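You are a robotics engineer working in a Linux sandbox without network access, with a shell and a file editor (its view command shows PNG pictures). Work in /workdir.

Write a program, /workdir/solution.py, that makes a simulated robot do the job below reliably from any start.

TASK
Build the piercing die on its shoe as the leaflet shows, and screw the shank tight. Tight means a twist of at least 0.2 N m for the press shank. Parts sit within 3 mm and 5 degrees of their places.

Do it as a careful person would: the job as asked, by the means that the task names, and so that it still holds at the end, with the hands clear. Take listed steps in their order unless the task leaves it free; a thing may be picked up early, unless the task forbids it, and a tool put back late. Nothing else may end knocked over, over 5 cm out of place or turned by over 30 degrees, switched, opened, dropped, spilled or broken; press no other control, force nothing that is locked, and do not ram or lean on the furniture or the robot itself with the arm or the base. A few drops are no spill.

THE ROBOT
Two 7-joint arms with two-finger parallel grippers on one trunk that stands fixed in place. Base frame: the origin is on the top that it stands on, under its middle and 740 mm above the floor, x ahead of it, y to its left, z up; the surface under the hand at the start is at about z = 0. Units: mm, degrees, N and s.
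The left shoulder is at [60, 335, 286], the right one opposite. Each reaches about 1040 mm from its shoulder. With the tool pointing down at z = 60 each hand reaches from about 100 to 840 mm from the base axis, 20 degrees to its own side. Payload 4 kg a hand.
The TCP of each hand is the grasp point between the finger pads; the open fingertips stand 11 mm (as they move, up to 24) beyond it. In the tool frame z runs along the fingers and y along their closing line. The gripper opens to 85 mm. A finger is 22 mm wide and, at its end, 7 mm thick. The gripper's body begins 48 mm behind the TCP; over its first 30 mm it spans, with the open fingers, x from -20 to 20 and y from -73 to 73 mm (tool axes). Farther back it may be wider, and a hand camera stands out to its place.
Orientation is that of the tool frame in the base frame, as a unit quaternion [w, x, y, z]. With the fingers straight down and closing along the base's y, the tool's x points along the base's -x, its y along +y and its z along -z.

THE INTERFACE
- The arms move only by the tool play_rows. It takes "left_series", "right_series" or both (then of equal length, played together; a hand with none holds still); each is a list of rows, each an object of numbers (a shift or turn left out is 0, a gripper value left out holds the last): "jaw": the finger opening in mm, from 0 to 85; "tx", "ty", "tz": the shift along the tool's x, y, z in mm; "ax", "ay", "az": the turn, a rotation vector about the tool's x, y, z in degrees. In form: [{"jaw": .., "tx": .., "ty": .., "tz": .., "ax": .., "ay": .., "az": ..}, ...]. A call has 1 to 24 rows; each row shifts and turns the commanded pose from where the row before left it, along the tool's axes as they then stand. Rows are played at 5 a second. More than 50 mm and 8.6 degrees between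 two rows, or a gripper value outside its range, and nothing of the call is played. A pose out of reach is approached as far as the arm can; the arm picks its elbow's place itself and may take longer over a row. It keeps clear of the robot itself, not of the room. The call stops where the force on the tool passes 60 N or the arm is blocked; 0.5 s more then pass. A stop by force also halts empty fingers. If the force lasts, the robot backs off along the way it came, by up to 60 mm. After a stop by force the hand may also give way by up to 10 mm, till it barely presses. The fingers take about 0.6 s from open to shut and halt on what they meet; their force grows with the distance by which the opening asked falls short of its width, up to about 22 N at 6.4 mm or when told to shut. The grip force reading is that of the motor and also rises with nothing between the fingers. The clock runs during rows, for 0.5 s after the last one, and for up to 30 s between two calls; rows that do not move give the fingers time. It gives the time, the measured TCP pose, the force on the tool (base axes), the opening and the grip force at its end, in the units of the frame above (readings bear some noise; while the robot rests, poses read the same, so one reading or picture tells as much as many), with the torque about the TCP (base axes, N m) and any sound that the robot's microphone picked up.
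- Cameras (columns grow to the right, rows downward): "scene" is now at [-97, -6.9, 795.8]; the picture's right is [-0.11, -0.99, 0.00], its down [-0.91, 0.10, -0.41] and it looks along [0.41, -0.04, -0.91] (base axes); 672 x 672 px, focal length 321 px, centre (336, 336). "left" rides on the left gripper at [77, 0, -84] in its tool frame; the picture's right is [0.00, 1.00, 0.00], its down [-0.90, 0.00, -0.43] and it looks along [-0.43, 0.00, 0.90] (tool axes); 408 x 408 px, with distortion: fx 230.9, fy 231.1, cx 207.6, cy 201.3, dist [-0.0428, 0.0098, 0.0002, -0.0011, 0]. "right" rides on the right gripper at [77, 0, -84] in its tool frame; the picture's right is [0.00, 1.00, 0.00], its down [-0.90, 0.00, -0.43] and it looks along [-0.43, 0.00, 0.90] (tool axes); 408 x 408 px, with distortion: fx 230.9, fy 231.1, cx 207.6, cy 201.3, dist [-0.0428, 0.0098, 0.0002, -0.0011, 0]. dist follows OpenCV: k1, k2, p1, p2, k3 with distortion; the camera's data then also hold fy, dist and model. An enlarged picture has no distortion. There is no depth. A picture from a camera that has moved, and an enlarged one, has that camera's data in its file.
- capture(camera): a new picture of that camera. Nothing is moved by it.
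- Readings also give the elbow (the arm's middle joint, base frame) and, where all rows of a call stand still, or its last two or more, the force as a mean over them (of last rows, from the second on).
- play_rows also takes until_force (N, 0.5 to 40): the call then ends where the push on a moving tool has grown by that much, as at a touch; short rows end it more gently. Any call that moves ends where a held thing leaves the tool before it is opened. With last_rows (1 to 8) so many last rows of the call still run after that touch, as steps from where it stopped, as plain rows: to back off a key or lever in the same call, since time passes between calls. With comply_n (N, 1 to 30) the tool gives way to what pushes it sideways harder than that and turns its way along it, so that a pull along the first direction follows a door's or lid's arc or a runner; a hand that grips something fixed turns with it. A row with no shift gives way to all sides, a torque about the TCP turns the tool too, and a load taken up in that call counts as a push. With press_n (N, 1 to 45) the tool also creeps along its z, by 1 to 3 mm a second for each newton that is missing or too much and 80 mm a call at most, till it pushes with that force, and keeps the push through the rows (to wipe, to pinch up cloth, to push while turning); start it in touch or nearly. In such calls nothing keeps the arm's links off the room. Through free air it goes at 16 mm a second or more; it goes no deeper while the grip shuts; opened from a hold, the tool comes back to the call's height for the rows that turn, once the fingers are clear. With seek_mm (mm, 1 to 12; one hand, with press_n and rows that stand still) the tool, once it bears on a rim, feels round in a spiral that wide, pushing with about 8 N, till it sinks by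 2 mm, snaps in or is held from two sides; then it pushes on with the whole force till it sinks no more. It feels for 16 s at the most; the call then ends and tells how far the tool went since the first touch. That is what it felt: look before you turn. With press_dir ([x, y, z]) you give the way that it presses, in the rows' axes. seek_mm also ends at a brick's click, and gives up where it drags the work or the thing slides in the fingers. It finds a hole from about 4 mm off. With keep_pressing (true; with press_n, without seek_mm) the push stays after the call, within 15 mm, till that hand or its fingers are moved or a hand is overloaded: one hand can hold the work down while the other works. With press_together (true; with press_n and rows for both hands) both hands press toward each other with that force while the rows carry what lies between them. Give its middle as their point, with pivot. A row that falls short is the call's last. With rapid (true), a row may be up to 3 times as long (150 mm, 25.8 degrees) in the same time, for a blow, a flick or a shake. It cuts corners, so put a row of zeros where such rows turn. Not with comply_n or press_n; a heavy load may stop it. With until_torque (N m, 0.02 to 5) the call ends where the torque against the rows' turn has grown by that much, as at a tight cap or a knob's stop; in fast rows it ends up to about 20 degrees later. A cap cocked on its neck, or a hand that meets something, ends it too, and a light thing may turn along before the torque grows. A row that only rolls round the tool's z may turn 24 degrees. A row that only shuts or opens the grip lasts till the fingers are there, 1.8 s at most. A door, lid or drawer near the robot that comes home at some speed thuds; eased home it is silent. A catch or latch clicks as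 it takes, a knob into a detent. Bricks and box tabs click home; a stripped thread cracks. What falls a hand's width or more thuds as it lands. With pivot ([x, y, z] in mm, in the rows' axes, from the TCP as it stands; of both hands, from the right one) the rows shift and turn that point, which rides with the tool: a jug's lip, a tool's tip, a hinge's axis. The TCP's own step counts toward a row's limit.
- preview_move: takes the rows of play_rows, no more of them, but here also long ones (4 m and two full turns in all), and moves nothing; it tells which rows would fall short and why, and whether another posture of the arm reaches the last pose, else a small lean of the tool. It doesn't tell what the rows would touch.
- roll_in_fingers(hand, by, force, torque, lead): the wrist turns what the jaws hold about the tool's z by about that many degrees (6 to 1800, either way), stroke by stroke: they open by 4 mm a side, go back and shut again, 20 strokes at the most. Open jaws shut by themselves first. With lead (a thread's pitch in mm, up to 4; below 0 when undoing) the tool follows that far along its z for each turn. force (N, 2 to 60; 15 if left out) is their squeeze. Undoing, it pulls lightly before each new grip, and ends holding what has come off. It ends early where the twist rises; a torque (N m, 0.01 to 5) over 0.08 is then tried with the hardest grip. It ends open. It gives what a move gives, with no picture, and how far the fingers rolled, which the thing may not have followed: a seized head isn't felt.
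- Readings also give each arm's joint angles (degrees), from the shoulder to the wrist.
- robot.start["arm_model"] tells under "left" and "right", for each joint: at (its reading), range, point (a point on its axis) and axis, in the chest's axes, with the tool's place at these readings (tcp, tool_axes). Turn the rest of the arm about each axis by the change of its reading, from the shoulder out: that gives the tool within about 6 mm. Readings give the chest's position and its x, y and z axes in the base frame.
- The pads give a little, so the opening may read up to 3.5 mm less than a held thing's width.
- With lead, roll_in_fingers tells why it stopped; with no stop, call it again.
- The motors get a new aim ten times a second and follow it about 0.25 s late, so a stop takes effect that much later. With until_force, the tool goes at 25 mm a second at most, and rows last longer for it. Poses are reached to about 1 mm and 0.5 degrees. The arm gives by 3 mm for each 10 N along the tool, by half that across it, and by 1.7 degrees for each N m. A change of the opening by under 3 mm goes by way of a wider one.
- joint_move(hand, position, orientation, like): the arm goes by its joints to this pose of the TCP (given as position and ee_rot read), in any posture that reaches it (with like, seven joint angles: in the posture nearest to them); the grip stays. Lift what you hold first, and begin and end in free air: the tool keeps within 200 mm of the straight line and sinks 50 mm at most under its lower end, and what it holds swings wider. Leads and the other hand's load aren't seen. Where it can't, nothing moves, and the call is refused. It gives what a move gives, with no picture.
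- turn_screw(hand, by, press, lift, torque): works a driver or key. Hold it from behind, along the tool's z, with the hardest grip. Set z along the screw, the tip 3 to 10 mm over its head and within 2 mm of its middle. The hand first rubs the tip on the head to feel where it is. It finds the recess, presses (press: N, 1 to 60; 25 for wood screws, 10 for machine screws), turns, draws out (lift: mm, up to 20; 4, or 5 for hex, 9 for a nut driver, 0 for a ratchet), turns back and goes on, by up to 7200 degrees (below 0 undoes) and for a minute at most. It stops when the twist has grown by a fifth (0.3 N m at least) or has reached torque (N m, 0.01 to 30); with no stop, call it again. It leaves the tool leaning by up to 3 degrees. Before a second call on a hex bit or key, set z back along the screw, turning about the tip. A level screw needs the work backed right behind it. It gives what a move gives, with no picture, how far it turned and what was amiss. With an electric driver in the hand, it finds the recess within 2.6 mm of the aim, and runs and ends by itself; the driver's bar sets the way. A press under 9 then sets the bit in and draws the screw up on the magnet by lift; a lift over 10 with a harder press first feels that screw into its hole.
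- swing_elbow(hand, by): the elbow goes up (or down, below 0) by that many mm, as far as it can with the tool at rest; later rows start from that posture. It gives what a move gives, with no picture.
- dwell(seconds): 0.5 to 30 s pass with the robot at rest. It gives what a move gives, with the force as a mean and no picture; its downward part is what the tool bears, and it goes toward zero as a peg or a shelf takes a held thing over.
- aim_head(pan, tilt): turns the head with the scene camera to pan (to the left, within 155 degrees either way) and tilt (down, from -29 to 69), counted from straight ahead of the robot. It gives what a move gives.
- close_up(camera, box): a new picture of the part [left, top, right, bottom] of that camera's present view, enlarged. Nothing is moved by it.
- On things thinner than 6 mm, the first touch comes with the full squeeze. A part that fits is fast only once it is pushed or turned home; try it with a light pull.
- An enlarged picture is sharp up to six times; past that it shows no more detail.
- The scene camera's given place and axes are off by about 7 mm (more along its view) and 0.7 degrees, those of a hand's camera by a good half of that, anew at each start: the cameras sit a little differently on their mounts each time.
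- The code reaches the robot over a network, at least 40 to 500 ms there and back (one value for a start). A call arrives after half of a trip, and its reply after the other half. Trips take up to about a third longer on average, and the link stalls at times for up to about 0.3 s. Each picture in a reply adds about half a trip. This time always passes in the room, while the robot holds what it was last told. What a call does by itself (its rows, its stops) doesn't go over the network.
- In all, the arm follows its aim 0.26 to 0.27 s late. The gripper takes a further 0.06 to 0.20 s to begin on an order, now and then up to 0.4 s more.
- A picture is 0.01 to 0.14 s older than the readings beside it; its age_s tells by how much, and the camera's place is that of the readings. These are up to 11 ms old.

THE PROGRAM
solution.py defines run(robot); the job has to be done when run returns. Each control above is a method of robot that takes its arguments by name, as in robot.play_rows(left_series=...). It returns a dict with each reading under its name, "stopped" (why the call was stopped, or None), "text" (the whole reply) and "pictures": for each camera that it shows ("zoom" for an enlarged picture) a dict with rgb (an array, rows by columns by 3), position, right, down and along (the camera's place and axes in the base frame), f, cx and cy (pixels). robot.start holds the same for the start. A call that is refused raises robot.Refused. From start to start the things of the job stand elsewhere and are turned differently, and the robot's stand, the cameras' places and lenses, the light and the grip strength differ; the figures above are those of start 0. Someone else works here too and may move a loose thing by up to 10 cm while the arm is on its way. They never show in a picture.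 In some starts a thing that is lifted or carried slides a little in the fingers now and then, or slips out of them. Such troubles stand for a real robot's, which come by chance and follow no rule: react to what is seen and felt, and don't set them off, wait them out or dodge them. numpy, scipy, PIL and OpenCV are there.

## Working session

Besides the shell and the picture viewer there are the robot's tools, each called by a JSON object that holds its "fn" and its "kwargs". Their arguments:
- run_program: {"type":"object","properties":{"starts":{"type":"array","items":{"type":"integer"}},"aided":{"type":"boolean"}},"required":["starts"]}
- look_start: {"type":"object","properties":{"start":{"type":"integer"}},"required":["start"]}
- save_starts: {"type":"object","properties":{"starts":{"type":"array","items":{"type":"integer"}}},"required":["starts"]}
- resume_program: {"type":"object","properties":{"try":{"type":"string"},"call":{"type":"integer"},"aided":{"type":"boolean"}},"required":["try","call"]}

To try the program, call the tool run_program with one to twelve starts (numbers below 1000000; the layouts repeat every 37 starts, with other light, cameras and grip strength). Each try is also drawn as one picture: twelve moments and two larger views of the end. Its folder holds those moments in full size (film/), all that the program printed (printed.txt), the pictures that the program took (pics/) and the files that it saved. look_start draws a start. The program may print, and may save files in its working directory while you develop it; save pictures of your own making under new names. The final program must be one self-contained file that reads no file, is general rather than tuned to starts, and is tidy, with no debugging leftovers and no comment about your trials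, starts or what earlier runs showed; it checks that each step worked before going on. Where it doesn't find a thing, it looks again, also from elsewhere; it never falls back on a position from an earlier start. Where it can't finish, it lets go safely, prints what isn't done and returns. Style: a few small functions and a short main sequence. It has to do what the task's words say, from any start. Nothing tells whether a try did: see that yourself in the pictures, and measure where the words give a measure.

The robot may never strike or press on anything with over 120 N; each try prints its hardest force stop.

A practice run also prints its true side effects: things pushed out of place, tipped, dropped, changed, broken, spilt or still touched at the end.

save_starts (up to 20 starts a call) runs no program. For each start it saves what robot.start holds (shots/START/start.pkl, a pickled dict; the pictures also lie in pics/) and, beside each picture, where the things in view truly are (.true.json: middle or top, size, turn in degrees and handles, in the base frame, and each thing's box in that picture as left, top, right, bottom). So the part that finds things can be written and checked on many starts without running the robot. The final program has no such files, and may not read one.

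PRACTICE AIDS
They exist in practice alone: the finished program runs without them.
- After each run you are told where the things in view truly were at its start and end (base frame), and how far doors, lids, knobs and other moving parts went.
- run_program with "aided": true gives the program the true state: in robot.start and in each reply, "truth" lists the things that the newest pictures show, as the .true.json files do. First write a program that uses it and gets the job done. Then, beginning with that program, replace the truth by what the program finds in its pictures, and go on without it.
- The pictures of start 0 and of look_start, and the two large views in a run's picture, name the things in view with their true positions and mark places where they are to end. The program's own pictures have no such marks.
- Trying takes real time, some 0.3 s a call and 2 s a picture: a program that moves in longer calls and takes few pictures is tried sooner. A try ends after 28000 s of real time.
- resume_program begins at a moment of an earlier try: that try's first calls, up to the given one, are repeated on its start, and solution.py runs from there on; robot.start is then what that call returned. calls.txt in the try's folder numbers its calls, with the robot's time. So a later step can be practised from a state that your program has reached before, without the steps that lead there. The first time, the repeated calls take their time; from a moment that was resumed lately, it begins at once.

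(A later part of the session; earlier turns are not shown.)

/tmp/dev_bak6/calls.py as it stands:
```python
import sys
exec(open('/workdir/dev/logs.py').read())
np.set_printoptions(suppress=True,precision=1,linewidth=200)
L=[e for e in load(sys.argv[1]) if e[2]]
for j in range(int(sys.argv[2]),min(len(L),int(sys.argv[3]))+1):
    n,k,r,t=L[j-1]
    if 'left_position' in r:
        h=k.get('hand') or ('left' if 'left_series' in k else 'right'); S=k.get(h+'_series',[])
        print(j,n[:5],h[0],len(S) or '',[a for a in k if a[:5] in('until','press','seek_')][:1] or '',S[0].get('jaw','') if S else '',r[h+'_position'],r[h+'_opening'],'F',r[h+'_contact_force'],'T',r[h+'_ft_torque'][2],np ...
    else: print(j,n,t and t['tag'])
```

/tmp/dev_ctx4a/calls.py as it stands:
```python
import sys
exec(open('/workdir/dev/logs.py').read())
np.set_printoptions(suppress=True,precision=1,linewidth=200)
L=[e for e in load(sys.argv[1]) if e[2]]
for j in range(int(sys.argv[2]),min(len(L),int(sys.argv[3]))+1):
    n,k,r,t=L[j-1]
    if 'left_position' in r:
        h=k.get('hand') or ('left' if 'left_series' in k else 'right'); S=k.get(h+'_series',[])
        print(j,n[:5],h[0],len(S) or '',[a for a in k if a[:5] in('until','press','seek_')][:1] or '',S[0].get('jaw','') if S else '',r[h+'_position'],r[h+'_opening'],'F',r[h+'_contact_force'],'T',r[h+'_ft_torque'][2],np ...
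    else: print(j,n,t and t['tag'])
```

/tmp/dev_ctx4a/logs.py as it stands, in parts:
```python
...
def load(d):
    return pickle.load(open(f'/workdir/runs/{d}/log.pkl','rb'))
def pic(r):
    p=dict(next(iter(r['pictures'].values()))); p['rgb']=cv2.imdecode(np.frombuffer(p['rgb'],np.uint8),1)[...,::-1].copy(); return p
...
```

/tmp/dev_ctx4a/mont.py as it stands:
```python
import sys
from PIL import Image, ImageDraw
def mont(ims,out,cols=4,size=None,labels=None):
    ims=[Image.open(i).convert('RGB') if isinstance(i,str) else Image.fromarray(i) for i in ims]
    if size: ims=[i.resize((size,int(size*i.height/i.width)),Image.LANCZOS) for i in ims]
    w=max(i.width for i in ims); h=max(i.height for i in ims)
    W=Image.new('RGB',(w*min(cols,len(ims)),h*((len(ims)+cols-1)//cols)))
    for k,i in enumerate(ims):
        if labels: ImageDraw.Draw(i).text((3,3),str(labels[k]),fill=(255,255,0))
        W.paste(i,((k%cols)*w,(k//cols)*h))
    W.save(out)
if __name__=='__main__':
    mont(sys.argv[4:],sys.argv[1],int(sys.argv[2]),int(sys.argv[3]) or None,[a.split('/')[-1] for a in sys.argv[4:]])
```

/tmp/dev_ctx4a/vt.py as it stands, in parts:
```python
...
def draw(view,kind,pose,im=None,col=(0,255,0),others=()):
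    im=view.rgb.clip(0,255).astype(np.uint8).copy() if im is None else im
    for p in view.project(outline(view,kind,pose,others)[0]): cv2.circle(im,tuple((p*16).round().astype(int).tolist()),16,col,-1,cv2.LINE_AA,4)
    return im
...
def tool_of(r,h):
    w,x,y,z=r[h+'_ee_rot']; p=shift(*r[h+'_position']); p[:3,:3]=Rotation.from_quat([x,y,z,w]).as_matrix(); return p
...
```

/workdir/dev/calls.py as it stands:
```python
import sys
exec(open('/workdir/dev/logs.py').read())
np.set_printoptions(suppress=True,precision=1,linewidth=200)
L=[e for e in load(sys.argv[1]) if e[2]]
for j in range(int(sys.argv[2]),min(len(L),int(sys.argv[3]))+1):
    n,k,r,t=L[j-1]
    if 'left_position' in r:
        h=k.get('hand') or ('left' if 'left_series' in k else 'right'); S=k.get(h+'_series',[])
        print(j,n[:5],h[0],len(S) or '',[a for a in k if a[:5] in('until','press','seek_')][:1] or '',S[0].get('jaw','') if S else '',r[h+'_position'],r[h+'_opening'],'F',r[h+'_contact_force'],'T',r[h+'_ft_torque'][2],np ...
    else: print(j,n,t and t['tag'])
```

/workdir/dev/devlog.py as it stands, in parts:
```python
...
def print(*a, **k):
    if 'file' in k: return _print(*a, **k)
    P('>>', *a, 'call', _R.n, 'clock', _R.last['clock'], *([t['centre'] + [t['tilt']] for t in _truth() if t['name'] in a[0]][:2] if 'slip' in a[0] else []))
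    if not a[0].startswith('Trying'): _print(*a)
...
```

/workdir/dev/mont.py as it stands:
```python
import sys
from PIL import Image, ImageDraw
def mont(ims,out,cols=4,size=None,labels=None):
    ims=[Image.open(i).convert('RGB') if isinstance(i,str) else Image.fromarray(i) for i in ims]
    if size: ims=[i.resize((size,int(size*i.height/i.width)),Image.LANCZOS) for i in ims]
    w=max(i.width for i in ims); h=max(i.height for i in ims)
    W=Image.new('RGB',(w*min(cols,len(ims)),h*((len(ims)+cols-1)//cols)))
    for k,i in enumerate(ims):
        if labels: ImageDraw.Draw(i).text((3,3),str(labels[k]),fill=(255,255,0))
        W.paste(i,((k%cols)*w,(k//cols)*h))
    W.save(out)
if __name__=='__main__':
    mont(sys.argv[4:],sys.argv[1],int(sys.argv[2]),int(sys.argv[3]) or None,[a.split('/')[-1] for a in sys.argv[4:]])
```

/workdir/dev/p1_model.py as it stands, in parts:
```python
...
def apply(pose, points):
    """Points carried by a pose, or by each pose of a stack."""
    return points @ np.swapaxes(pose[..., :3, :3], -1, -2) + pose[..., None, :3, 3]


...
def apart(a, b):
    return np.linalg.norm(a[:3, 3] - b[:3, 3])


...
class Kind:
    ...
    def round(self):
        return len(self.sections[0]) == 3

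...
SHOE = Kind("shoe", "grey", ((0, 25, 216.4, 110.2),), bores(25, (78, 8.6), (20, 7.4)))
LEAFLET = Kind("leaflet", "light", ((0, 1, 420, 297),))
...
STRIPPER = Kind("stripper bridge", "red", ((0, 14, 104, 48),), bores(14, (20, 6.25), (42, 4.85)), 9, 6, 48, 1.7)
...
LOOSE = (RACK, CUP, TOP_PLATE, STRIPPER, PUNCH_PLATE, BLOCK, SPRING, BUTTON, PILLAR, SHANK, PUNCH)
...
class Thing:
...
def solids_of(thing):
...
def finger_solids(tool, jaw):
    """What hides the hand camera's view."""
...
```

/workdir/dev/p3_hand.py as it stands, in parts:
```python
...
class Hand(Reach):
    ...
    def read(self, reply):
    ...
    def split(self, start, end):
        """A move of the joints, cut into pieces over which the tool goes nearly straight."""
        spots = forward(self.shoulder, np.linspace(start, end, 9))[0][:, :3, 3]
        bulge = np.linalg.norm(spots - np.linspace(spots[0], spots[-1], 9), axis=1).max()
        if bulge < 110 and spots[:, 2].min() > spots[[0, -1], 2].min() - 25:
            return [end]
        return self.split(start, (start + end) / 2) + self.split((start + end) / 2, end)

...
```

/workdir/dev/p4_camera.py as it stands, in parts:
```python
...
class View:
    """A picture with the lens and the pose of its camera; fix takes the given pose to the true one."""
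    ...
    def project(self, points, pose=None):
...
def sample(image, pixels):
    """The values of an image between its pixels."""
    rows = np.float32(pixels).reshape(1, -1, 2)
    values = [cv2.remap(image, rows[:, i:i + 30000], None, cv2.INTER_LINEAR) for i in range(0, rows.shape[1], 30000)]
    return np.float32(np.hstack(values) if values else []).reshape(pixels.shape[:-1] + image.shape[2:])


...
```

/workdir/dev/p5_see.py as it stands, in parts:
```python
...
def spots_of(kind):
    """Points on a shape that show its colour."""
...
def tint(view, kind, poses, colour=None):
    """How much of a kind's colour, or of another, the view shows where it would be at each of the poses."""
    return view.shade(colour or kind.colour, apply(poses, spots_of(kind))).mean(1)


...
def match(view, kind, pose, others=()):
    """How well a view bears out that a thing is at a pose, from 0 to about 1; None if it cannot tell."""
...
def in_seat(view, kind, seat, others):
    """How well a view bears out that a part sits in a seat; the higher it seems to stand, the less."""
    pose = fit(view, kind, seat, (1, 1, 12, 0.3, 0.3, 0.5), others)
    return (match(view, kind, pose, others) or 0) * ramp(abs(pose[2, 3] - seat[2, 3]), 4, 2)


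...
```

{"fn": "run_program", "kwargs": {"starts": [38,40,42,46,52,53], "aided": true}}

```text
start 38: the program ran to its end; ended at 844 s after 491 calls; force stops 0; side effects: none; picture: runs/024_start38/film.png
truly, at the start (base frame, mm): guide pillar middle [413.0, 414.0, 74.0], turned -109.0 degrees; die button middle [222.0, 25.0, 8.0], turned 92.0 degrees; die spring middle [258.0, -149.0, 25.0], turned -28.0 degrees; round punch middle [308.0, 64.0, 29.0], turned -155.0 degrees; guide pillar middle [399.0, 371.0, 74.0], turned -109.0 degrees; die button middle [487.0, 57.0, 8.0], turned -163.0 degrees; die spring middle [241.0, 137.0, 25.0], turned -32.0 degrees; round punch middle [360.0, 168.0, 29.0], turned -161.0 degrees; die block middle [163.0, 219.0, 8.0], turned -93.0 degrees; stripper bridge middle [646.0, 355.0, 7.0], turned -93.0 degrees; punch plate middle [203.0, -284.0, 8.0], turned -62.0 degrees; top plate middle [334.0, -251.0, 8.0], turned -83.0 degrees; press shank middle [230.0, -94.0, 34.0], turned -3.0 degrees; leaflet middle [616.0, 47.0, 133.0], turned -91.0 degrees; pillar holder middle [394.0, 357.0, 17.0], turned -109.0 degrees; shank holder middle [475.0, -250.0, 17.0], turned -90.0 degrees
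truly, at the end (base frame, mm): guide pillar middle [390.0, -68.0, 66.0], turned -168.0 degrees; die spring middle [390.0, -68.0, 55.0], turned -9.0 degrees; guide pillar middle [390.0, 88.0, 66.0], turned -154.0 degrees; die button middle [390.0, 30.0, 33.0], turned 135.0 degrees; round punch middle [390.0, -10.0, 78.0], turned -168.0 degrees; die block middle [390.0, 10.0, 33.0], turned -90.0 degrees; stripper bridge middle [390.0, 10.0, 48.0], turned -90.0 degrees; punch plate middle [389.0, 10.0, 88.0], turned -90.0 degrees; top plate middle [390.0, 10.0, 104.0], turned -90.0 degrees; press shank middle [389.0, 10.0, 120.0], turned 30.0 degrees; leaflet middle [616.0, 47.0, 133.0], turned -91.0 degrees; shank holder middle [475.0, -250.0, 17.0], turned -90.0 degrees; pillar holder middle [394.0, 357.0, 17.0], turned -109.0 degrees
The die is built and its shank is tight.

start 40: the program ran to its end; ended at 971 s after 448 calls; force stops 0; side effects: none; picture: runs/024_start40/film.png
truly, at the start (base frame, mm): guide pillar middle [487.0, 342.0, 74.0], turned -81.0 degrees; die button middle [348.0, 139.0, 8.0], turned 30.0 degrees; die spring middle [465.0, 82.0, 25.0], turned 46.0 degrees; round punch middle [476.0, 6.0, 29.0], turned 102.0 degrees; guide pillar middle [494.0, 297.0, 74.0], turned -81.0 degrees; die button middle [268.0, -43.0, 8.0], turned -58.0 degrees; die spring middle [220.0, 117.0, 25.0], turned -62.0 degrees; round punch middle [414.0, 207.0, 29.0], turned -82.0 degrees; die block middle [244.0, 44.0, 8.0], turned -176.0 degrees; stripper bridge middle [221.0, 203.0, 7.0], turned -148.0 degrees; punch plate middle [320.0, -340.0, 8.0], turned 34.0 degrees; top plate middle [217.0, -131.0, 8.0], turned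 -1.0 degrees; press shank middle [424.0, -163.0, 34.0], turned -162.0 degrees; pillar holder middle [496.0, 283.0, 17.0], turned -81.0 degrees; leaflet middle [620.0, -40.0, 133.0], turned -92.0 degrees; shank holder middle [475.0, -300.0, 17.0], turned -90.0 degrees
truly, at the end (base frame, mm): guide pillar middle [390.0, -118.0, 66.0], turned 173.0 degrees; die button middle [390.0, -60.0, 33.0], turned 15.0 degrees; die spring middle [391.0, 38.0, 55.0], turned 31.0 degrees; round punch middle [390.0, -20.0, 78.0], turned 116.0 degrees; guide pillar middle [390.0, 38.0, 66.0], turned -79.0 degrees; die spring middle [391.0, -118.0, 55.0], turned -110.0 degrees; round punch middle [390.0, -60.0, 78.0], turned -125.0 degrees; die block middle [390.0, -40.0, 33.0], turned 90.0 degrees; stripper bridge middle [390.0, -40.0, 48.0], turned 90.0 degrees; punch plate middle [390.0, -40.0, 88.0], turned 90.0 degrees; top plate middle [390.0, -40.0, 104.0], turned 90.0 degrees; press shank middle [390.0, -40.0, 120.0], turned 168.0 degrees; leaflet middle [620.0, -40.0, 133.0], turned -92.0 degrees; shank holder middle [475.0, -300.0, 17.0], turned -90.0 degrees; pillar holder middle [496.0, 283.0, 17.0], turned -81.0 degrees
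The die is built and its shank is tight.

start 42: the program ran to its end; ended at 873 s after 541 calls; force stops 0; side effects: none; picture: runs/024_start42/film.png
truly, at the start (base frame, mm): guide pillar middle [425.0, 236.0, 74.0], turned -87.0 degrees; die button middle [262.0, -46.0, 8.0], turned 50.0 degrees; die spring middle [286.0, -166.0, 25.0], turned -32.0 degrees; round punch middle [531.0, 193.0, 29.0], turned -40.0 degrees; guide pillar middle [427.0, 191.0, 74.0], turned -87.0 degrees; die button middle [478.0, -93.0, 8.0], turned -66.0 degrees; die spring middle [213.0, -57.0, 25.0], turned 102.0 degrees; round punch middle [250.0, 212.0, 29.0], turned 29.0 degrees; die block middle [167.0, 146.0, 8.0], turned 168.0 degrees; stripper bridge middle [394.0, 368.0, 7.0], turned -24.0 degrees; punch plate middle [204.0, -414.0, 8.0], turned -101.0 degrees; top plate middle [325.0, -484.0, 8.0], turned -73.0 degrees; press shank middle [271.0, -268.0, 34.0], turned -180.0 degrees; leaflet middle [618.0, -58.0, 133.0], turned -91.0 degrees; pillar holder middle [428.0, 176.0, 17.0], turned -87.0 degrees; shank holder middle [475.0, -350.0, 17.0], turned -90.0 degrees
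truly, at the end (base frame, mm): guide pillar middle [390.0, -168.0, 66.0], turned -177.0 degrees; die spring middle [390.0, -168.0, 55.0], turned -17.0 degrees; round punch middle [390.0, -70.0, 78.0], turned -44.0 degrees; guide pillar middle [390.0, -12.0, 66.0], turned -87.0 degrees; die spring middle [390.0, -12.0, 55.0], turned 126.0 degrees; die block middle [390.0, -90.0, 33.0], turned 90.0 degrees; stripper bridge middle [390.0, -90.0, 48.0], turned -90.0 degrees; punch plate middle [390.0, -90.0, 88.0], turned -90.0 degrees; top plate middle [390.0, -90.0, 104.0], turned -90.0 degrees; press shank middle [390.0, -90.0, 120.0], turned 151.0 degrees; leaflet middle [618.0, -58.0, 133.0], turned -91.0 degrees; pillar holder middle [428.0, 176.0, 17.0], turned -87.0 degrees; shank holder middle [475.0, -350.0, 17.0], turned -90.0 degrees
The die is built and its shank is tight.

start 46: the program ran to its end; ended at 485 s after 437 calls; force stops 0; side effects: none; picture: runs/024_start46/film.png
truly, at the start (base frame, mm): guide pillar middle [508.0, 290.0, 74.0], turned -113.0 degrees; die button middle [211.0, 239.0, 8.0], turned -131.0 degrees; die spring middle [251.0, -15.0, 25.0], turned -101.0 degrees; round punch middle [489.0, -2.0, 29.0], turned -38.0 degrees; guide pillar middle [490.0, 248.0, 74.0], turned -113.0 degrees; die button middle [305.0, 4.0, 8.0], turned 172.0 degrees; die spring middle [452.0, -233.0, 25.0], turned 27.0 degrees; round punch middle [241.0, 57.0, 29.0], turned 169.0 degrees; die block middle [337.0, 118.0, 8.0], turned -159.0 degrees; stripper bridge middle [290.0, 317.0, 7.0], turned 70.0 degrees; punch plate middle [208.0, -387.0, 8.0], turned -67.0 degrees; top plate middle [177.0, -148.0,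 8.0], turned 12.0 degrees; press shank middle [432.0, -283.0, 34.0], turned 170.0 degrees; leaflet middle [624.0, -90.0, 133.0], turned -90.0 degrees; shank holder middle [475.0, -350.0, 17.0], turned -90.0 degrees; pillar holder middle [484.0, 234.0, 17.0], turned -113.0 degrees
truly, at the end (base frame, mm): guide pillar middle [508.0, 290.0, 74.0], turned -113.0 degrees; die button middle [390.0, -110.0, 33.0], turned -141.0 degrees; die spring middle [251.0, -15.0, 25.0], turned -101.0 degrees; round punch middle [489.0, -2.0, 29.0], turned -38.0 degrees; guide pillar middle [490.0, 248.0, 74.0], turned -113.0 degrees; die button middle [390.0, -70.0, 33.0], turned 76.0 degrees; die spring middle [452.0, -233.0, 25.0], turned 27.0 degrees; round punch middle [241.0, 57.0, 29.0], turned 169.0 degrees; die block middle [390.0, -90.0, 33.0], turned 90.0 degrees; stripper bridge middle [290.0, 317.0, 7.0], turned 70.0 degrees; punch plate middle [208.0, -387.0, 8.0], turned -67.0 degrees; top plate middle [177.0, -148.0, 8.0], turned 12.0 degrees; press shank middle [432.0, -283.0, 34.0], turned 170.0 degrees; pillar holder middle [484.0, 234.0, 17.0], turned -113.0 degrees
Stopped: the stripper bridge could not be seated. Not done: stripper bridge, guide pillar, guide pillar, die spring, die spring, punch plate, round punch, round punch, top plate, press shank, tightening the shank

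start 52: the program ran to its end; ended at 828 s after 461 calls; force stops 0; side effects: none; picture: runs/024_start52/film.png
truly, at the start (base frame, mm): guide pillar middle [109.0, 77.0, 74.0], turned -38.0 degrees; die button middle [367.0, -244.0, 8.0], turned 48.0 degrees; die spring middle [323.0, -336.0, 25.0], turned 114.0 degrees; round punch middle [265.0, -40.0, 29.0], turned -175.0 degrees; guide pillar middle [144.0, 50.0, 74.0], turned -38.0 degrees; die button middle [300.0, -185.0, 8.0], turned -40.0 degrees; die spring middle [238.0, -127.0, 25.0], turned -146.0 degrees; round punch middle [199.0, -209.0, 29.0], turned 50.0 degrees; die block middle [134.0, 232.0, 8.0], turned 46.0 degrees; stripper bridge middle [212.0, 144.0, 7.0], turned 154.0 degrees; punch plate middle [406.0, -527.0, 8.0], turned -47.0 degrees; top plate middle [570.0, -355.0, 8.0], turned -52.0 degrees; press shank middle [479.0, -76.0, 34.0], turned -176.0 degrees; leaflet middle [575.0, 24.0, 133.0], turned -45.0 degrees; shank holder middle [654.0, -265.0, 17.0], turned -45.0 degrees; pillar holder middle [156.0, 40.0, 17.0], turned -38.0 degrees
truly, at the end (base frame, mm): guide pillar middle [466.0, -196.0, 66.0], turned -158.0 degrees; round punch middle [396.0, -128.0, 78.0], turned 140.0 degrees; guide pillar middle [355.0, -87.0, 66.0], turned -52.0 degrees; die button middle [396.0, -127.0, 33.0], turned 52.0 degrees; die spring middle [355.0, -87.0, 55.0], turned -166.0 degrees; die block middle [410.0, -141.0, 33.0], turned -45.0 degrees; stripper bridge middle [410.0, -141.0, 48.0], turned 135.0 degrees; punch plate middle [410.0, -142.0, 88.0], turned -44.0 degrees; top plate middle [410.0, -142.0, 104.0], turned -44.0 degrees; press shank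 middle [410.0, -142.0, 120.0], turned 170.0 degrees; leaflet middle [575.0, 24.0, 133.0], turned -45.0 degrees; shank holder middle [654.0, -265.0, 17.0], turned -45.0 degrees; pillar holder middle [156.0, 40.0, 17.0], turned -38.0 degrees
The die is built and its shank is tight.

start 53: the program ran to its end; ended at 1033 s after 524 calls; force stops 0; side effects: none; picture: runs/024_start53/film.png
truly, at the start (base frame, mm): guide pillar middle [460.0, 269.0, 74.0], turned -89.0 degrees; die button middle [231.0, -204.0, 8.0], turned 36.0 degrees; die spring middle [477.0, -102.0, 25.0], turned -133.0 degrees; round punch middle [103.0, -65.0, 29.0], turned 91.0 degrees; guide pillar middle [461.0, 224.0, 74.0], turned -89.0 degrees; die button middle [153.0, 154.0, 8.0], turned -67.0 degrees; die spring middle [136.0, -154.0, 25.0], turned 126.0 degrees; round punch middle [247.0, 314.0, 29.0], turned 124.0 degrees; die block middle [208.0, -11.0, 8.0], turned 144.0 degrees; stripper bridge middle [330.0, 164.0, 7.0], turned -101.0 degrees; punch plate middle [293.0, -425.0, 8.0], turned -91.0 degrees; top plate middle [401.0, -360.0, 8.0], turned -89.0 degrees; press shank middle [559.0, -366.0, 34.0], turned -167.0 degrees; shank holder middle [475.0, -350.0, 17.0], turned -90.0 degrees; pillar holder middle [461.0, 209.0, 17.0], turned -89.0 degrees; leaflet middle [624.0, -90.0, 133.0], turned -90.0 degrees
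truly, at the end (base frame, mm): guide pillar middle [390.0, -168.0, 66.0], turned -88.0 degrees; die spring middle [390.0, -11.0, 55.0], turned -119.0 degrees; guide pillar middle [390.0, -12.0, 66.0], turned -59.0 degrees; die block middle [390.0, -90.0, 33.0], turned 90.0 degrees; stripper bridge middle [390.0, -90.0, 48.0], turned -90.0 degrees; punch plate middle [390.0, -90.0, 88.0], turned -91.0 degrees; top plate middle [390.0, -90.0, 104.0], turned -90.0 degrees; press shank middle [390.0, -90.0, 120.0], turned -107.0 degrees; leaflet middle [624.0, -90.0, 133.0], turned -90.0 degrees; shank holder middle [475.0, -350.0, 17.0], turned -90.0 degrees; pillar holder middle [461.0, 209.0, 17.0], turned -89.0 degrees
The die is built and its shank is tight.
```

```bash
cd /workdir; for s in 38 40 42 46 52 53; do echo "== $s"; grep -v "^plan.* c[0-9] \|^ready\|^FIND die block\|roll_in_f" runs/024_start$s/out.txt | cut -c1-170; done
```

```text
== 38
  found; lacks [] call 55 clock 87.5
   pushed die button 12.1
>> Trying again: the die button stands too high. call 117 clock 186.7
   locate 12 die button m 0.89 err [-1.   4.6  1.1] call 122
   locate 8 die button m 0.66 err [-1.1  5.4  1.1] call 125
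   locate 4 die button m 0.61 err [-0.9  6.5  1.1] call 131
   held m 0.5 moved [ 0.1 -0.  -0.5] tilt 0.0 err [-0.2  6.4  0.5] 30 call 135
   held m 0.49 moved [ 0.1 -0.  -0.4] tilt 0.2 err [-0.2  6.4 -0.6] 30 call 139
   stop 145 play_rows stopped in row 2 (right hand): it sank and bears again, or is held from two sides; the commanded pose is now t
   seek 145 ['the right tool went since the first touch: [-0.2, 6.7, -5.9]', 'stopped in row 2 (right hand): it sank and bears again, or is held from two sides; the comma
   seated m 0.5 err [  0.7  -1.4 -11. ] 26 call 148
   stop 209 play_rows stopped in row 2 (left hand): it sank and bears again, or is held from two sides; the commanded pose is now th
   seek 209 ['the left tool went since the first touch: [-0.4, 0.5, -8.3]', 'stopped in row 2 (left hand): it sank and bears again, or is held from two sides; the command
   seated m 0.85 err [ 1.7  0.6 -0.5] 0 call 420
   seated m 0.6 err [ 1.7 -0.4  0. ] 0 call 490
>> The die is built and its shank is tight. call 490 clock 843.0
== 40
  found; lacks [] call 55 clock 97.6
   seated m 0.92 err [ 0.4  1.6 -0. ] 0 call 257
   locate 4 round punch m 0.57 err [ 0.1 -0.1 -0.5] call 331
   seated m 0.8 err [ 1.4  0.6 -0.5] 0 call 376
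   locate 4 press shank m 0.56 err [0.8 0.4 0. ] call 419
>> The die is built and its shank is tight. call 447 clock 969.6
== 42
  found; lacks ['punch plate'] call 53 clock 84.1
FIND punch plate call 296
   NEW punch plate [ 204.6 -414.3    0. ] up err [ 0.6 -0.3 -0. ] 0 call 307
  found; lacks [] call 307 clock 400.3
plan punch plate r c11 [ 200. -439.   25.] lean -30  call 312
>> Trying again: the press shank slipped out of the fingers. call 446 clock 565.5 [230.0, -247.0, 14.0, 92]
FIND press shank call 447
   NEW press shank [ 234.6 -281.1   14.9] lying 98 err [ 0.1 -0.4 -0.3] 92 call 455
  found; lacks [] call 455 clock 569.6
   REFUSED joint_move it found no way there; nothing moved {'hand': '', 'position': array([ 522., -168.,  295.]), 'orientation': '', 'like': array([ 57.,  27.,   6.,  93.
   REFUSED joint_move it found no way there; nothing moved {'hand': '', 'position': array([ 473., -184.,  435.]), 'orientation': '', 'like': array([ 61.,  16.,   0.,  90.
   REFUSED joint_move it found no way there; nothing moved {'hand': '', 'position': array([ 582., -136.,  327.]), 'orientation': '', 'like': array([ 53.,  28.,   5.,  85.
   REFUSED joint_move it found no way there; nothing moved {'hand': '', 'position': array([ 498., -160.,  329.]), 'orientation': '', 'like': array([ 51.,  22.,  -4.,  91.
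   REFUSED joint_move it found no way there; nothing moved {'hand': '', 'position': array([ 460., -170.,  409.]), 'orientation': '', 'like': array([ 68.,  16.,  11.,  88.
   REFUSED joint_move it found no way there; nothing moved {'hand': '', 'position': array([591.,  17., 363.]), 'orientation': '', 'like': array([ 52.,  17.,  15.,  94.,  
   REFUSED joint_move it found no way there; nothing moved {'hand': '', 'position': array([ 521., -111.,  288.]), 'orientation': '', 'like': array([ 52.,  23.,   3.,  98.
   REFUSED joint_move it found no way there; nothing moved {'hand': '', 'position': array([ 336., -141.,  241.]), 'orientation': '', 'like': array([ 61.,  20.,  -7., 103.
>> Trying again: the left arm did not get where it was sent. call 475 clock 604.6
>> The die is built and its shank is tight. call 532 clock 872.0
== 46
  found; lacks [] call 53 clock 84.8
>> Trying again: the stripper bridge is not where it was. call 153 clock 223.4
FIND stripper bridge call 154
   NEW stripper bridge [289.5 316.1   0. ] up err [-0.5 -0.9 -0. ] 0 call 162
  found; lacks [] call 162 clock 228.2
>> Trying again: the stripper bridge is not where it was. call 175 clock 244.2
FIND stripper bridge call 176
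   NEW stripper bridge [289.5 316.1   0. ] up err [-0.5 -0.9 -0. ] 0 call 184
  found; lacks [] call 184 clock 248.9
>> Trying again: the stripper bridge is not where it was. call 197 clock 264.6
FIND stripper bridge call 198
   NEW stripper bridge [289.5 316.1   0. ] up err [-0.5 -0.9 -0. ] 0 call 206
  found; lacks [] call 206 clock 269.4
>> Trying again: the stripper bridge is not where it was. call 219 clock 285.2
FIND stripper bridge call 220
   NEW stripper bridge [289.5 316.1   0. ] up err [-0.5 -0.9 -0. ] 0 call 228
  found; lacks [] call 228 clock 290.0
>> Trying again: the stripper bridge is not where it was. call 241 clock 306.0
FIND stripper bridge call 242
   NEW stripper bridge [289.5 316.1   0. ] up err [-0.5 -0.9  0. ] 0 call 250
  found; lacks [] call 250 clock 310.9
>> Trying again: the stripper bridge is not where it was. call 261 clock 324.7
FIND stripper bridge call 262
   NEW stripper bridge [289.5 316.1   0. ] up err [-0.5 -0.9 -0. ] 0 call 270
  found; lacks [] call 270 clock 329.4
>> Trying again: the stripper bridge is not where it was. call 283 clock 344.4
FIND stripper bridge call 284
   NEW stripper bridge [289.5 316.1   0. ] up err [-0.5 -0.9 -0. ] 0 call 292
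  found; lacks [] call 292 clock 349.2
>> Trying again: the stripper bridge is not where it was. call 305 clock 364.2
FIND stripper bridge call 306
   NEW stripper bridge [289.5 316.1   0. ] up err [-0.5 -0.9 -0. ] 0 call 314
  found; lacks [] call 314 clock 368.9
>> Trying again: the stripper bridge is not where it was. call 327 clock 384.0
FIND stripper bridge call 328
   NEW stripper bridge [289.5 316.1   0. ] up err [-0.5 -0.9 -0. ] 0 call 336
  found; lacks [] call 336 clock 388.8
>> Trying again: the stripper bridge is not where it was. call 347 clock 402.3
FIND stripper bridge call 348
   NEW stripper bridge [289.5 316.1   0. ] up err [-0.5 -0.9 -0. ] 0 call 356
  found; lacks [] call 356 clock 407.0
>> Trying again: the stripper bridge is not where it was. call 368 clock 421.6
FIND stripper bridge call 369
   NEW stripper bridge [289.5 316.1   0. ] up err [-0.5 -0.9 -0. ] 0 call 377
  found; lacks [] call 377 clock 426.3
>> Trying again: the stripper bridge is not where it was. call 390 clock 441.5
FIND stripper bridge call 391
   NEW stripper bridge [289.5 316.1   0. ] up err [-0.5 -0.9 -0. ] 0 call 399
  found; lacks [] call 399 clock 446.2
>> Trying again: the stripper bridge is not where it was. call 412 clock 460.9
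FIND stripper bridge call 413
   NEW stripper bridge [289.5 316.1   0. ] up err [-0.5 -0.9 -0. ] 0 call 421
  found; lacks [] call 421 clock 465.6
>> Trying again: the stripper bridge is not where it was. call 435 clock 482.1
>> Stopped: the stripper bridge could not be seated. Not done: stripper bridge, guide pillar, guide pillar, die spring, die spring, punch plate, round punch, round punch,
== 52
  found; lacks [] call 55 clock 96.4
plan die block r c12 [132. 228.  26.] lean -20  call 61
>> Trying again: the die spring is not where it was. call 235 clock 347.2
FIND die spring call 236
   NEW die spring [ 252.7 -198.2    0. ] up err [-0.3 -0.2  0. ] 0 call 244
  found; lacks [] call 244 clock 352.5
   locate 8 press shank m 0.65 err [ 1.9 -0.2  0. ] call 428
   locate 4 press shank m 0.58 err [0.4 0.2 0. ] call 434
>> The die is built and its shank is tight. call 460 clock 826.7
== 53
  found; lacks [] call 53 clock 84.8
   stop 69 play_rows stopped in row 4 (right hand): the held thing left the tool; the commanded pose is now the measured one
>> Trying again: the die block slipped out of the fingers. call 70 clock 126.0 [205.0, -12.0, 8.0, 0]
   NEW die block [206.  -11.6   0. ] up err [1.  0.4 0. ] 0 call 80
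  found; lacks [] call 80 clock 132.8
   locate 4 guide pillar m 0.75 err [0.8 1.7 0. ] call 245
   posture off 350 [  81.    1.   -0.  122.   -0.   57. -141.] [-13.   0. -13.  -0.   1.   0.  -0.]
>> Trying again: the round punch slipped out of the fingers. call 364 clock 478.0 [106.0, -62.0, 29.0, 0] [247.0, 314.0, 29.0, 0]
FIND round punch call 365
   NEW round punch [107.5 -62.    0. ] up err [ 1.5 -0.  -0.5] 0 call 374
  found; lacks [] call 374 clock 487.9
plan top plate r c23 [ 400. -281.   43.] lean -0 DRAG [-50.   0.] call 443
   dragged err [-21.1  -9.8   0. ] yaw 107 -62.0
   GONE top plate [ 372.9 -355.8    0. ] err [-21.1  -9.8   0. ] call 455
   NEW top plate [ 393.7 -345.9    0. ] up err [-0.3  0.1  0. ] 0 call 455
>> Trying again: the top plate is not where it was. call 455 clock 614.5
   locate 4 press shank m 0.55 err [-0.   0.1  0. ] call 495
>> The die is built and its shank is tight. call 523 clock 1032.1
```

```bash
cd /workdir && export OMP_NUM_THREADS=1; grep "^plan stripper" runs/024_start46/out.txt | head -3; python3 dev/calls.py 024_start46 140 154 | cut -c1-150; python3 dev/calls.py 024_start38 92 150 | cut -c1-190; cat > /tmp/v1.py <<'E'
exec(open('/workdir/dev/vt.py').read())
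K={k.name:k for k in LOOSE+(SHOE,LEAFLET)}
def views(d,a,b):
    L=[e for e in load(d) if e[2]]; ims=[]; labs=[]
    for i,e in enumerate(L):
        if a<=i+1<=b and e[0]=='close_up' and e[3] and 'at' in e[3]:
            t=e[3]; last=[x for x in L[:i] if 'left_position' in x[2]][-1][2]; h=e[1]['camera']
            if h=='scene': continue
            v=View(pic(e[2]),t['fix'],finger_solids(tool_of(last,h),last[h+'_opening'])); k=K[t['part']]
            th=[Thing(K[n],p,s) for n,p,s in t['things'] if not(n==t['part'] and apart(p,t['at'])<1)]; others=[s for x in th for s in solids_of(x)] if t['tag']!='held' else []
            m=match(v,k,t['at'],others); ims.append(draw(v,k,t['at'],others=others)); labs.append(f"{i+1} {t['tag']} {m and round(float(m),2)}")
    return ims,labs
exec(open('/workdir/dev/mont.py').read().split('if __name__')[0])
if __name__=='__main__':
    ims,labs=[],[]
    for a in sys.argv[1:]:
        d,x,y=a.split(':'); i,l=views(d,int(x),int(y)); ims+=i; labs+=l
    mont(ims,'/tmp/m.png',5,300,labs)
E
python3 /tmp/v1.py 024_start46:140:154 024_start38:100:150
```

```text
plan stripper bridge l c6 [291. 320.  26.] lean -20  call 145
plan stripper bridge l c6 [291. 320.  26.] lean -20  call 167
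plan stripper bridge l c6 [291. 320.  26.] lean -20  call 189
140 joint r    [237.6, -332.1, 550.2] 30.6 F [-0.5, -0.6, 0.7] T -0.01  
141 play_ l 1  66.0 [237.9, 331.9, 550.1] 66.3 F [1.1, 0.3, 0.3] T 0.01  
142 joint l    [290.8, 319.9, 186.0] 66.3 F [0.1, 0.2, -0.3] T 0.03  
143 close_up hover
144 close_up hover
145 play_ l 1   [291.0, 319.8, 186.1] 66.3 F [0.0, 0.1, 0.1] T -0.03  
146 play_ l 3   [291.7, 320.0, 72.7] 66.3 F [-1.7, -0.3, -0.1] T 0.02  
147 close_up low
148 play_ l 1   [290.9, 319.9, 40.8] 66.3 F [-0.5, 0.4, -0.1] T 0.01  
149 play_ l 3 ['until_force']  [292.1, 319.5, 26.6] 66.3 F [1.0, -0.2, 0.6] T 0.03  
150 play_ l 1   [292.0, 319.6, 25.1] 66.3 F [-0.5, -0.1, -1.1] T 0.0  
151 play_ l 1   [291.1, 319.5, 26.4] 66.3 F [0.3, -0.5, 0.6] T -0.01  
152 play_ l 1   [291.2, 319.4, 26.3] 66.3 F [0.8, 0.5, 0.1] T 0.01  
153 close_up last
154 play_ l 4   [290.9, 317.9, 169.6] 66.3 F [-0.3, 0.1, -1.3] T -0.02  
92 close_up low
93 play_ r 1   [487.4, 57.5, 47.4] 37.5 F [-0.6, 0.6, -0.4] T -0.02  
94 play_ r 3 ['until_force']  [487.0, 56.5, 29.3] 37.5 F [-0.3, -1.2, 0.1] T -0.01  
95 play_ r 1   [486.9, 57.6, 30.1] 37.9 F [0.1, -0.1, -1.1] T 0.01  
96 play_ r 1   [487.0, 57.5, 30.1] 37.9 F [-0.6, 0.3, -0.2] T 0.0  
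97 play_ r 1   [487.2, 56.4, 29.1] 37.3 F [0.2, -0.3, 0.1] T -0.02  
98 close_up last
99 play_ r 1  0.0 [487.3, 56.4, 28.9] 18.7 F [-0.3, -0.2, 0.1] T -0.01  
100 play_ r 3   [486.8, 57.9, 60.8] 18.7 F [-0.4, 0.2, 0.2] T -0.05  
101 play_ r 6   [483.9, 58.5, 185.4] 18.7 F [0.3, -0.1, -0.4] T -0.02  
102 play_ r 3   [484.2, 58.4, 185.1] 18.7 F [-0.3, -0.3, -1.4] T -0.02  
103 close_up held
104 joint r    [390.8, 28.5, 201.7] 18.7 F [0.7, -0.3, -0.6] T -0.01  
105 play_ r 4   [391.2, 28.7, 91.8] 18.7 F [-0.4, -0.2, 0.5] T -0.01  
106 close_up held
107 play_ r 2   [391.2, 29.7, 76.1] 18.7 F [-0.9, -0.2, 0.5] T 0.05  
108 play_ r 1   [390.8, 29.2, 76.3] 18.7 F [0.1, 0.4, 0.1] T -0.04  
109 play_ r 1   [390.8, 29.4, 75.7] 18.7 F [0.1, 0.3, -0.1] T -0.02  
110 play_ r 1   [391.7, 28.3, 75.4] 18.7 F [-0.1, -0.3, 0.1] T -0.01  
111 play_ r 2 ['until_force']  [391.2, 28.0, 69.5] 18.7 F [-0.9, -0.8, 1.2] T -0.05  hand): the force on the tool changed by as much as was asked
112 play_ r 1  30.0 [391.4, 28.0, 69.5] 30.0 F [-1.5, -0.3, 0.2] T 0.0  
113 play_ r 3   [389.8, 28.4, 120.2] 30.0 F [-0.7, -0.1, 0.9] T -0.01  
114 close_up seated
115 play_ r 1  12.0 [390.0, 28.6, 120.2] 12.1 F [1.2, 0.4, -0.3] T 0.0  
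116 play_ r 16 ['until_force']  [390.4, 29.9, 77.1] 12.2 F [0.3, 1.3, 1.1] T 0.03  hand): the force on the tool changed by as much as was asked
117 play_ r 2   [388.1, 30.6, 105.5] 12.1 F [-0.5, 0.0, 0.4] T -0.01  
118 play_ r 2   [387.4, 30.2, 175.1] 12.1 F [-0.1, 0.5, -0.5] T 0.0  
119 play_ r 1  38.0 [387.7, 30.6, 174.9] 38.0 F [0.7, 0.2, 0.6] T 0.0  
120 joint r    [390.7, 29.2, 189.8] 38.0 F [-0.9, -0.8, 0.2] T 0.03  
121 close_up hover
122 close_up hover
123 play_ r 1   [388.2, 36.7, 189.7] 38.0 F [0.2, 0.3, 0.1] T -0.01  
124 play_ r 2   [389.3, 34.3, 112.0] 38.0 F [-0.2, 1.2, -0.1] T 0.01  
125 close_up low
126 play_ r 1   [388.6, 38.0, 81.7] 38.0 F [0.7, 0.0, 0.2] T 0.02  
127 play_ r 3 ['until_force']  [389.7, 36.4, 67.2] 38.0 F [-0.7, 0.4, -0.5] T 0.0  
128 play_ r 1   [389.8, 35.6, 67.3] 38.0 F [0.0, 0.1, -0.2] T 0.03  
129 play_ r 1   [388.6, 36.7, 67.5] 38.0 F [0.2, 0.1, 1.4] T 0.01  
130 play_ r 1   [389.5, 36.5, 67.4] 38.0 F [-0.2, 0.3, -0.2] T -0.05  
131 close_up last
132 play_ r 1  0.0 [389.8, 36.1, 67.9] 19.3 F [0.5, 1.4, 0.6] T -0.01  
133 play_ r 3   [388.7, 35.3, 97.8] 19.3 F [0.3, -0.4, -0.4] T -0.02  
134 play_ r 4   [388.9, 37.0, 188.9] 19.3 F [0.1, 0.8, -0.4] T 0.01  
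135 close_up held
136 joint r    [391.1, 28.1, 201.8] 19.3 F [0.7, 1.0, 0.1] T 0.01  
137 play_ r 4   [387.8, 26.2, 93.8] 19.3 F [-0.2, 0.2, 0.0] T -0.04  
138 play_ r 3   [387.8, 26.0, 94.2] 19.3 F [0.2, -0.5, -0.8] T -0.06  
139 close_up held
140 play_ r 2   [391.9, 29.7, 77.1] 19.3 F [0.7, 0.7, -1.4] T 0.02  
141 play_ r 1   [391.7, 29.9, 78.8] 19.3 F [0.2, -0.5, -0.5] T 0.02  
142 play_ r 1   [391.5, 28.7, 79.5] 19.3 F [0.8, 0.1, 0.2] T 0.01  
143 play_ r 1   [391.6, 28.1, 77.5] 19.3 F [0.2, -0.4, -0.6] T -0.02  
144 play_ r 3 ['until_force']  [390.4, 29.1, 73.1] 19.3 F [0.1, 0.2, 0.5] T 0.0  hand): the force on the tool changed by as much as was asked
145 play_ r 2 ['seek_mm']  [390.0, 35.5, 66.9] 19.0 F [-0.9, -0.3, -0.2] T 0.02  ht hand): it sank and bears again, or is held from two sides
146 play_ r 1  30.0 [390.0, 35.5, 66.9] 30.3 F [0.2, -0.5, 0.4] T -0.03  
147 play_ r 3   [390.9, 36.3, 117.8] 30.3 F [-0.4, -0.2, 0.1] T 0.01  
148 close_up seated
149 play_ r 2   [390.3, 33.4, 173.5] 30.3 F [0.1, 0.0, 0.6] T 0.03  
150 play_ r 1  38.0 [390.2, 33.5, 173.1] 37.9 F [0.0, 0.7, 0.1] T 0.0  
```

View /tmp/m.png

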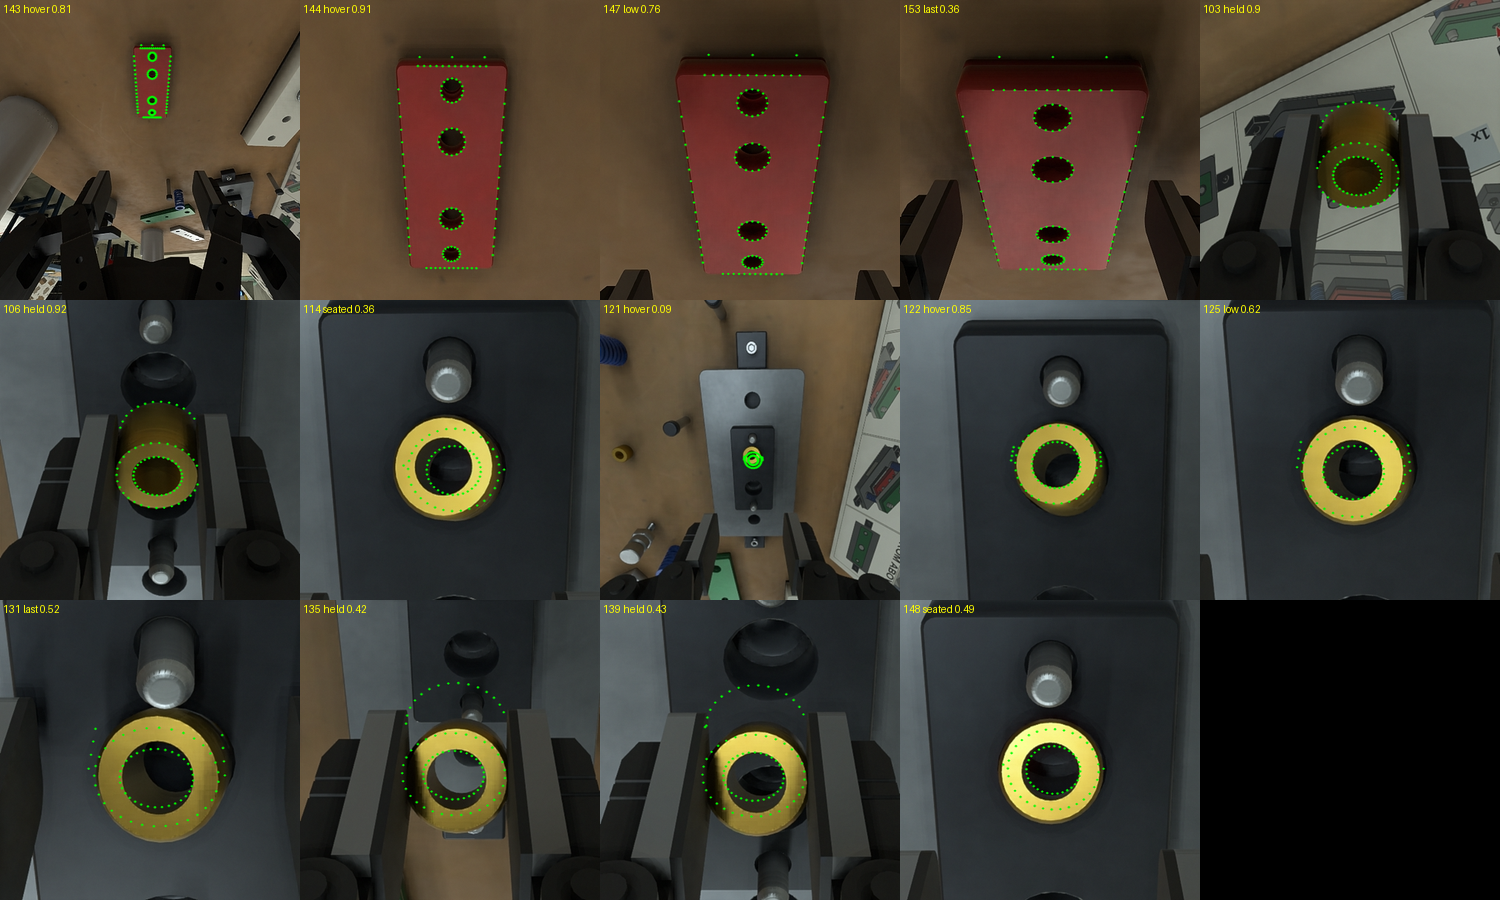

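```bash
cd /workdir && export OMP_NUM_THREADS=1; head -1 runs/024_start38/out.txt; grep -n "REFUSED" runs/024_start42/out.txt | cut -c60-260 | head -8; grep "^plan press" runs/024_start42/out.txt; python3 dev/calls.py 024_start42 468 484 j | cut -c1-150; cat > /tmp/v2.py <<'E'
exec(open('/workdir/dev/vt.py').read())
import glob,os,collections
K={k.name:k for k in LOOSE+(SHOE,LEAFLET)}; S=collections.defaultdict(list); C=collections.defaultdict(list); R=[]; B=[]
for d in sorted(glob.glob('/workdir/runs/02[34]_start*')+glob.glob('/workdir/runs/017_start*')):
    L=[e for e in load(os.path.basename(d)) if e[2]]; prev=None
    for i,e in enumerate(L):
        if 'left_position' in e[2]: last=e[2]
        t=e[3]
        if e[0]=='close_up' and t and t is not prev and t['tag'] in('seated','last') and e[1]['camera']!='scene':
            prev=t; h=e[1]['camera']; v=View(pic(e[2]),t['fix'],finger_solids(tool_of(last,h),last[h+'_opening'])); k=K[t['part']]
            others=[s for n,p,_ in t['things'] if not(n==t['part'] and apart(p,t['at'])<1) for s in solids_of(Thing(K[n],p))]
            if t['tag']=='seated': S[k.name].append(in_seat(v,k,t['at'],others))
            C[k.name].append(tint(v,k,t['at'][None])[0])
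            if k is STRIPPER:
                r,g,b=np.log(sample(v.rgb,v.project(apply(t['at'],spots_of(k))))+6).T; R.append((np.median(r-g),np.median(g-b),(r-g).min(),C[k.name][-1]))
np.set_printoptions(precision=2)
for n in S: print(n,'seat',np.sort(S[n])[:8],'med %.2f'%np.median(S[n]),'tint',np.sort(C[n])[:6])
print(np.array(sorted(R))[[0,3,6,9,12,15,18,21,24,30,-1]])
E
python3 /tmp/v2.py
```

```text
ready shoe [390.7   9.6] yaw 90.0 [-1.   6.2  4.4  0.2  0.3  0.3] [ 3.5 -2.9  6.6 -0.4 -0.   0.2] [-1.6 -2.3  0.9  0.4 -0.  -0.2] clock 75.3
ed {'hand': '', 'position': array([ 522., -168.,  295.]), 'orientation': '', 'like': array([ 57.,  27.,   6.,  93.,  35.,  17., -60.])}
ed {'hand': '', 'position': array([ 473., -184.,  435.]), 'orientation': '', 'like': array([ 61.,  16.,   0.,  90.,  48.,  29., -67.])}
ed {'hand': '', 'position': array([ 582., -136.,  327.]), 'orientation': '', 'like': array([ 53.,  28.,   5.,  85.,  37.,  28., -57.])}
ed {'hand': '', 'position': array([ 498., -160.,  329.]), 'orientation': '', 'like': array([ 51.,  22.,  -4.,  91.,  29.,  26., -55.])}
ed {'hand': '', 'position': array([ 460., -170.,  409.]), 'orientation': '', 'like': array([ 68.,  16.,  11.,  88.,  27.,  32., -64.])}
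ed {'hand': '', 'position': array([591.,  17., 363.]), 'orientation': '', 'like': array([ 52.,  17.,  15.,  94.,  32.,  31., -61.])}
ed {'hand': '', 'position': array([ 521., -111.,  288.]), 'orientation': '', 'like': array([ 52.,  23.,   3.,  98.,  31.,  19., -60.])}
ed {'hand': '', 'position': array([ 336., -141.,  241.]), 'orientation': '', 'like': array([ 61.,  20.,  -7., 103.,  25.,  32., -40.])}
plan press shank r c3 [ 273. -268.   69.] lean -10  call 433
plan press shank l c7 [ 226. -215.   28.] lean 40  call 462
plan press shank l c8 [280. 105.  28.] lean 40  call 494
468 play_ l 1   [224.6, -213.2, 27.0] 43.4 F [-0.6, -0.7, 0.1] T 0.03 [ 88  50  27 122  39 -38 -36] 
469 play_ l 1   [224.1, -215.2, 27.5] 43.4 F [-0.2, -1.2, 0.1] T -0.01 [ 87  50  26 122  39 -38 -37] 
470 play_ l 1   [224.4, -215.3, 28.6] 43.4 F [0.8, 0.1, -0.1] T -0.03 [ 87  49  26 121  40 -37 -37] 
471 close_up last
472 play_ l 1  0.0 [224.4, -215.3, 28.9] 25.0 F [1.0, -0.1, 0.9] T 0.0 [ 87  49  26 121  40 -37 -37] 
473 play_ l 4   [225.2, -215.2, 59.3] 25.0 F [0.0, 0.2, -2.1] T -0.01 [ 86  44  24 121  44 -32 -39] 
474 play_ l 5   [225.7, -214.6, 172.0] 25.0 F [0.6, 0.0, -2.2] T -0.01 [ 71  26   3 117  77 -10 -67] 
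475 close_up held
476 play_ l 1   [224.9, -214.2, 178.6] 25.0 F [0.5, -0.3, -1.8] T 0.0 [ 67  26  -2 116  82  -8 -72] 
477 joint l    [389.2, -99.6, 198.5] 25.0 F [-0.3, 0.7, -1.2] T -0.01 [  66   23    1  112   56   26 -104] 
478 joint l    [400.7, 6.9, 199.6] 25.0 F [0.3, 0.7, -1.7] T 0.03 [  66   26    8  101   29   53 -133] 
479 joint l    [280.7, 104.2, 173.6] 25.0 F [-0.9, 0.5, -2.0] T -0.04 [  75   37   20   97    9   81 -150] 
480 play_ l 5   [278.5, 103.9, 49.1] 25.0 F [0.4, 0.2, -1.6] T 0.01 [  74   51   19  100    6   66 -152] 
481 close_up held
482 play_ l 2   [281.7, 104.5, 34.5] 25.0 F [0.2, 0.4, -2.2] T 0.01 [  74   52   19  101    6   63 -152] 
483 play_ l 1   [280.4, 105.1, 34.1] 25.0 F [-0.1, 0.2, -1.5] T -0.01 [  74   52   19  101    5   64 -152] 
484 play_ l 1   [279.5, 103.9, 33.2] 25.0 F [0.3, -0.1, -2.2] T 0.04 [  74   52   19  101    5   64 -152] 
die block seat [0.58 0.69 0.7  0.7  0.73 0.73 0.74 0.75] med 0.77 tint [0.49 0.62 0.7  0.73 0.74 0.75]
die button seat [0.   0.39 0.5  0.76 0.92 0.97 0.97 0.97] med 0.98 tint [0.   0.56 0.62 0.67 0.68 0.77]
stripper bridge seat [0.73 0.76 0.77 0.79 0.8  0.81 0.83 0.86] med 0.86 tint [0.07 0.07 0.07 0.07 0.07 0.07]
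guide pillar seat [0.64 0.64 0.64 0.67 0.69 0.7  0.71 0.71] med 0.76 tint [0.99 1.   1.   1.   1.   1.  ]
die spring seat [0.68 0.76 0.84 0.85 0.86 0.86 0.86 0.87] med 0.90 tint [0.35 0.39 0.44 0.45 0.45 0.46]
punch plate seat [0.82 0.84 0.86 0.86 0.87 0.87 0.87 0.87] med 0.88 tint [0.63 0.69 0.71 0.71 0.71 0.81]
round punch seat [0.76 0.77 0.79 0.8  0.8  0.81 0.81 0.82] med 0.85 tint [0.5  0.65 0.74 0.78 0.99 0.99]
top plate seat [0.78 0.78 0.79 0.79 0.8  0.81 0.81 0.81] med 0.81 tint [0.46 0.71 0.71 0.71 0.71 0.71]
press shank seat [0.   0.02 0.45 0.45 0.47 0.5  0.5  0.51] med 0.62 tint [0.94 0.98 0.98 0.98 1.   1.  ]
[[0.5  0.06 0.44 0.07]
 [0.5  0.05 0.45 0.08]
 [0.5  0.06 0.46 0.08]
 [0.51 0.05 0.45 0.07]
 [0.51 0.05 0.44 0.08]
 [0.74 0.09 0.56 0.59]
 [0.8  0.12 0.72 0.91]
 [0.82 0.13 0.6  0.82]
 [0.84 0.09 0.74 0.82]
 [0.87 0.07 0.8  0.98]
 [1.01 0.19 0.84 0.99]]
```

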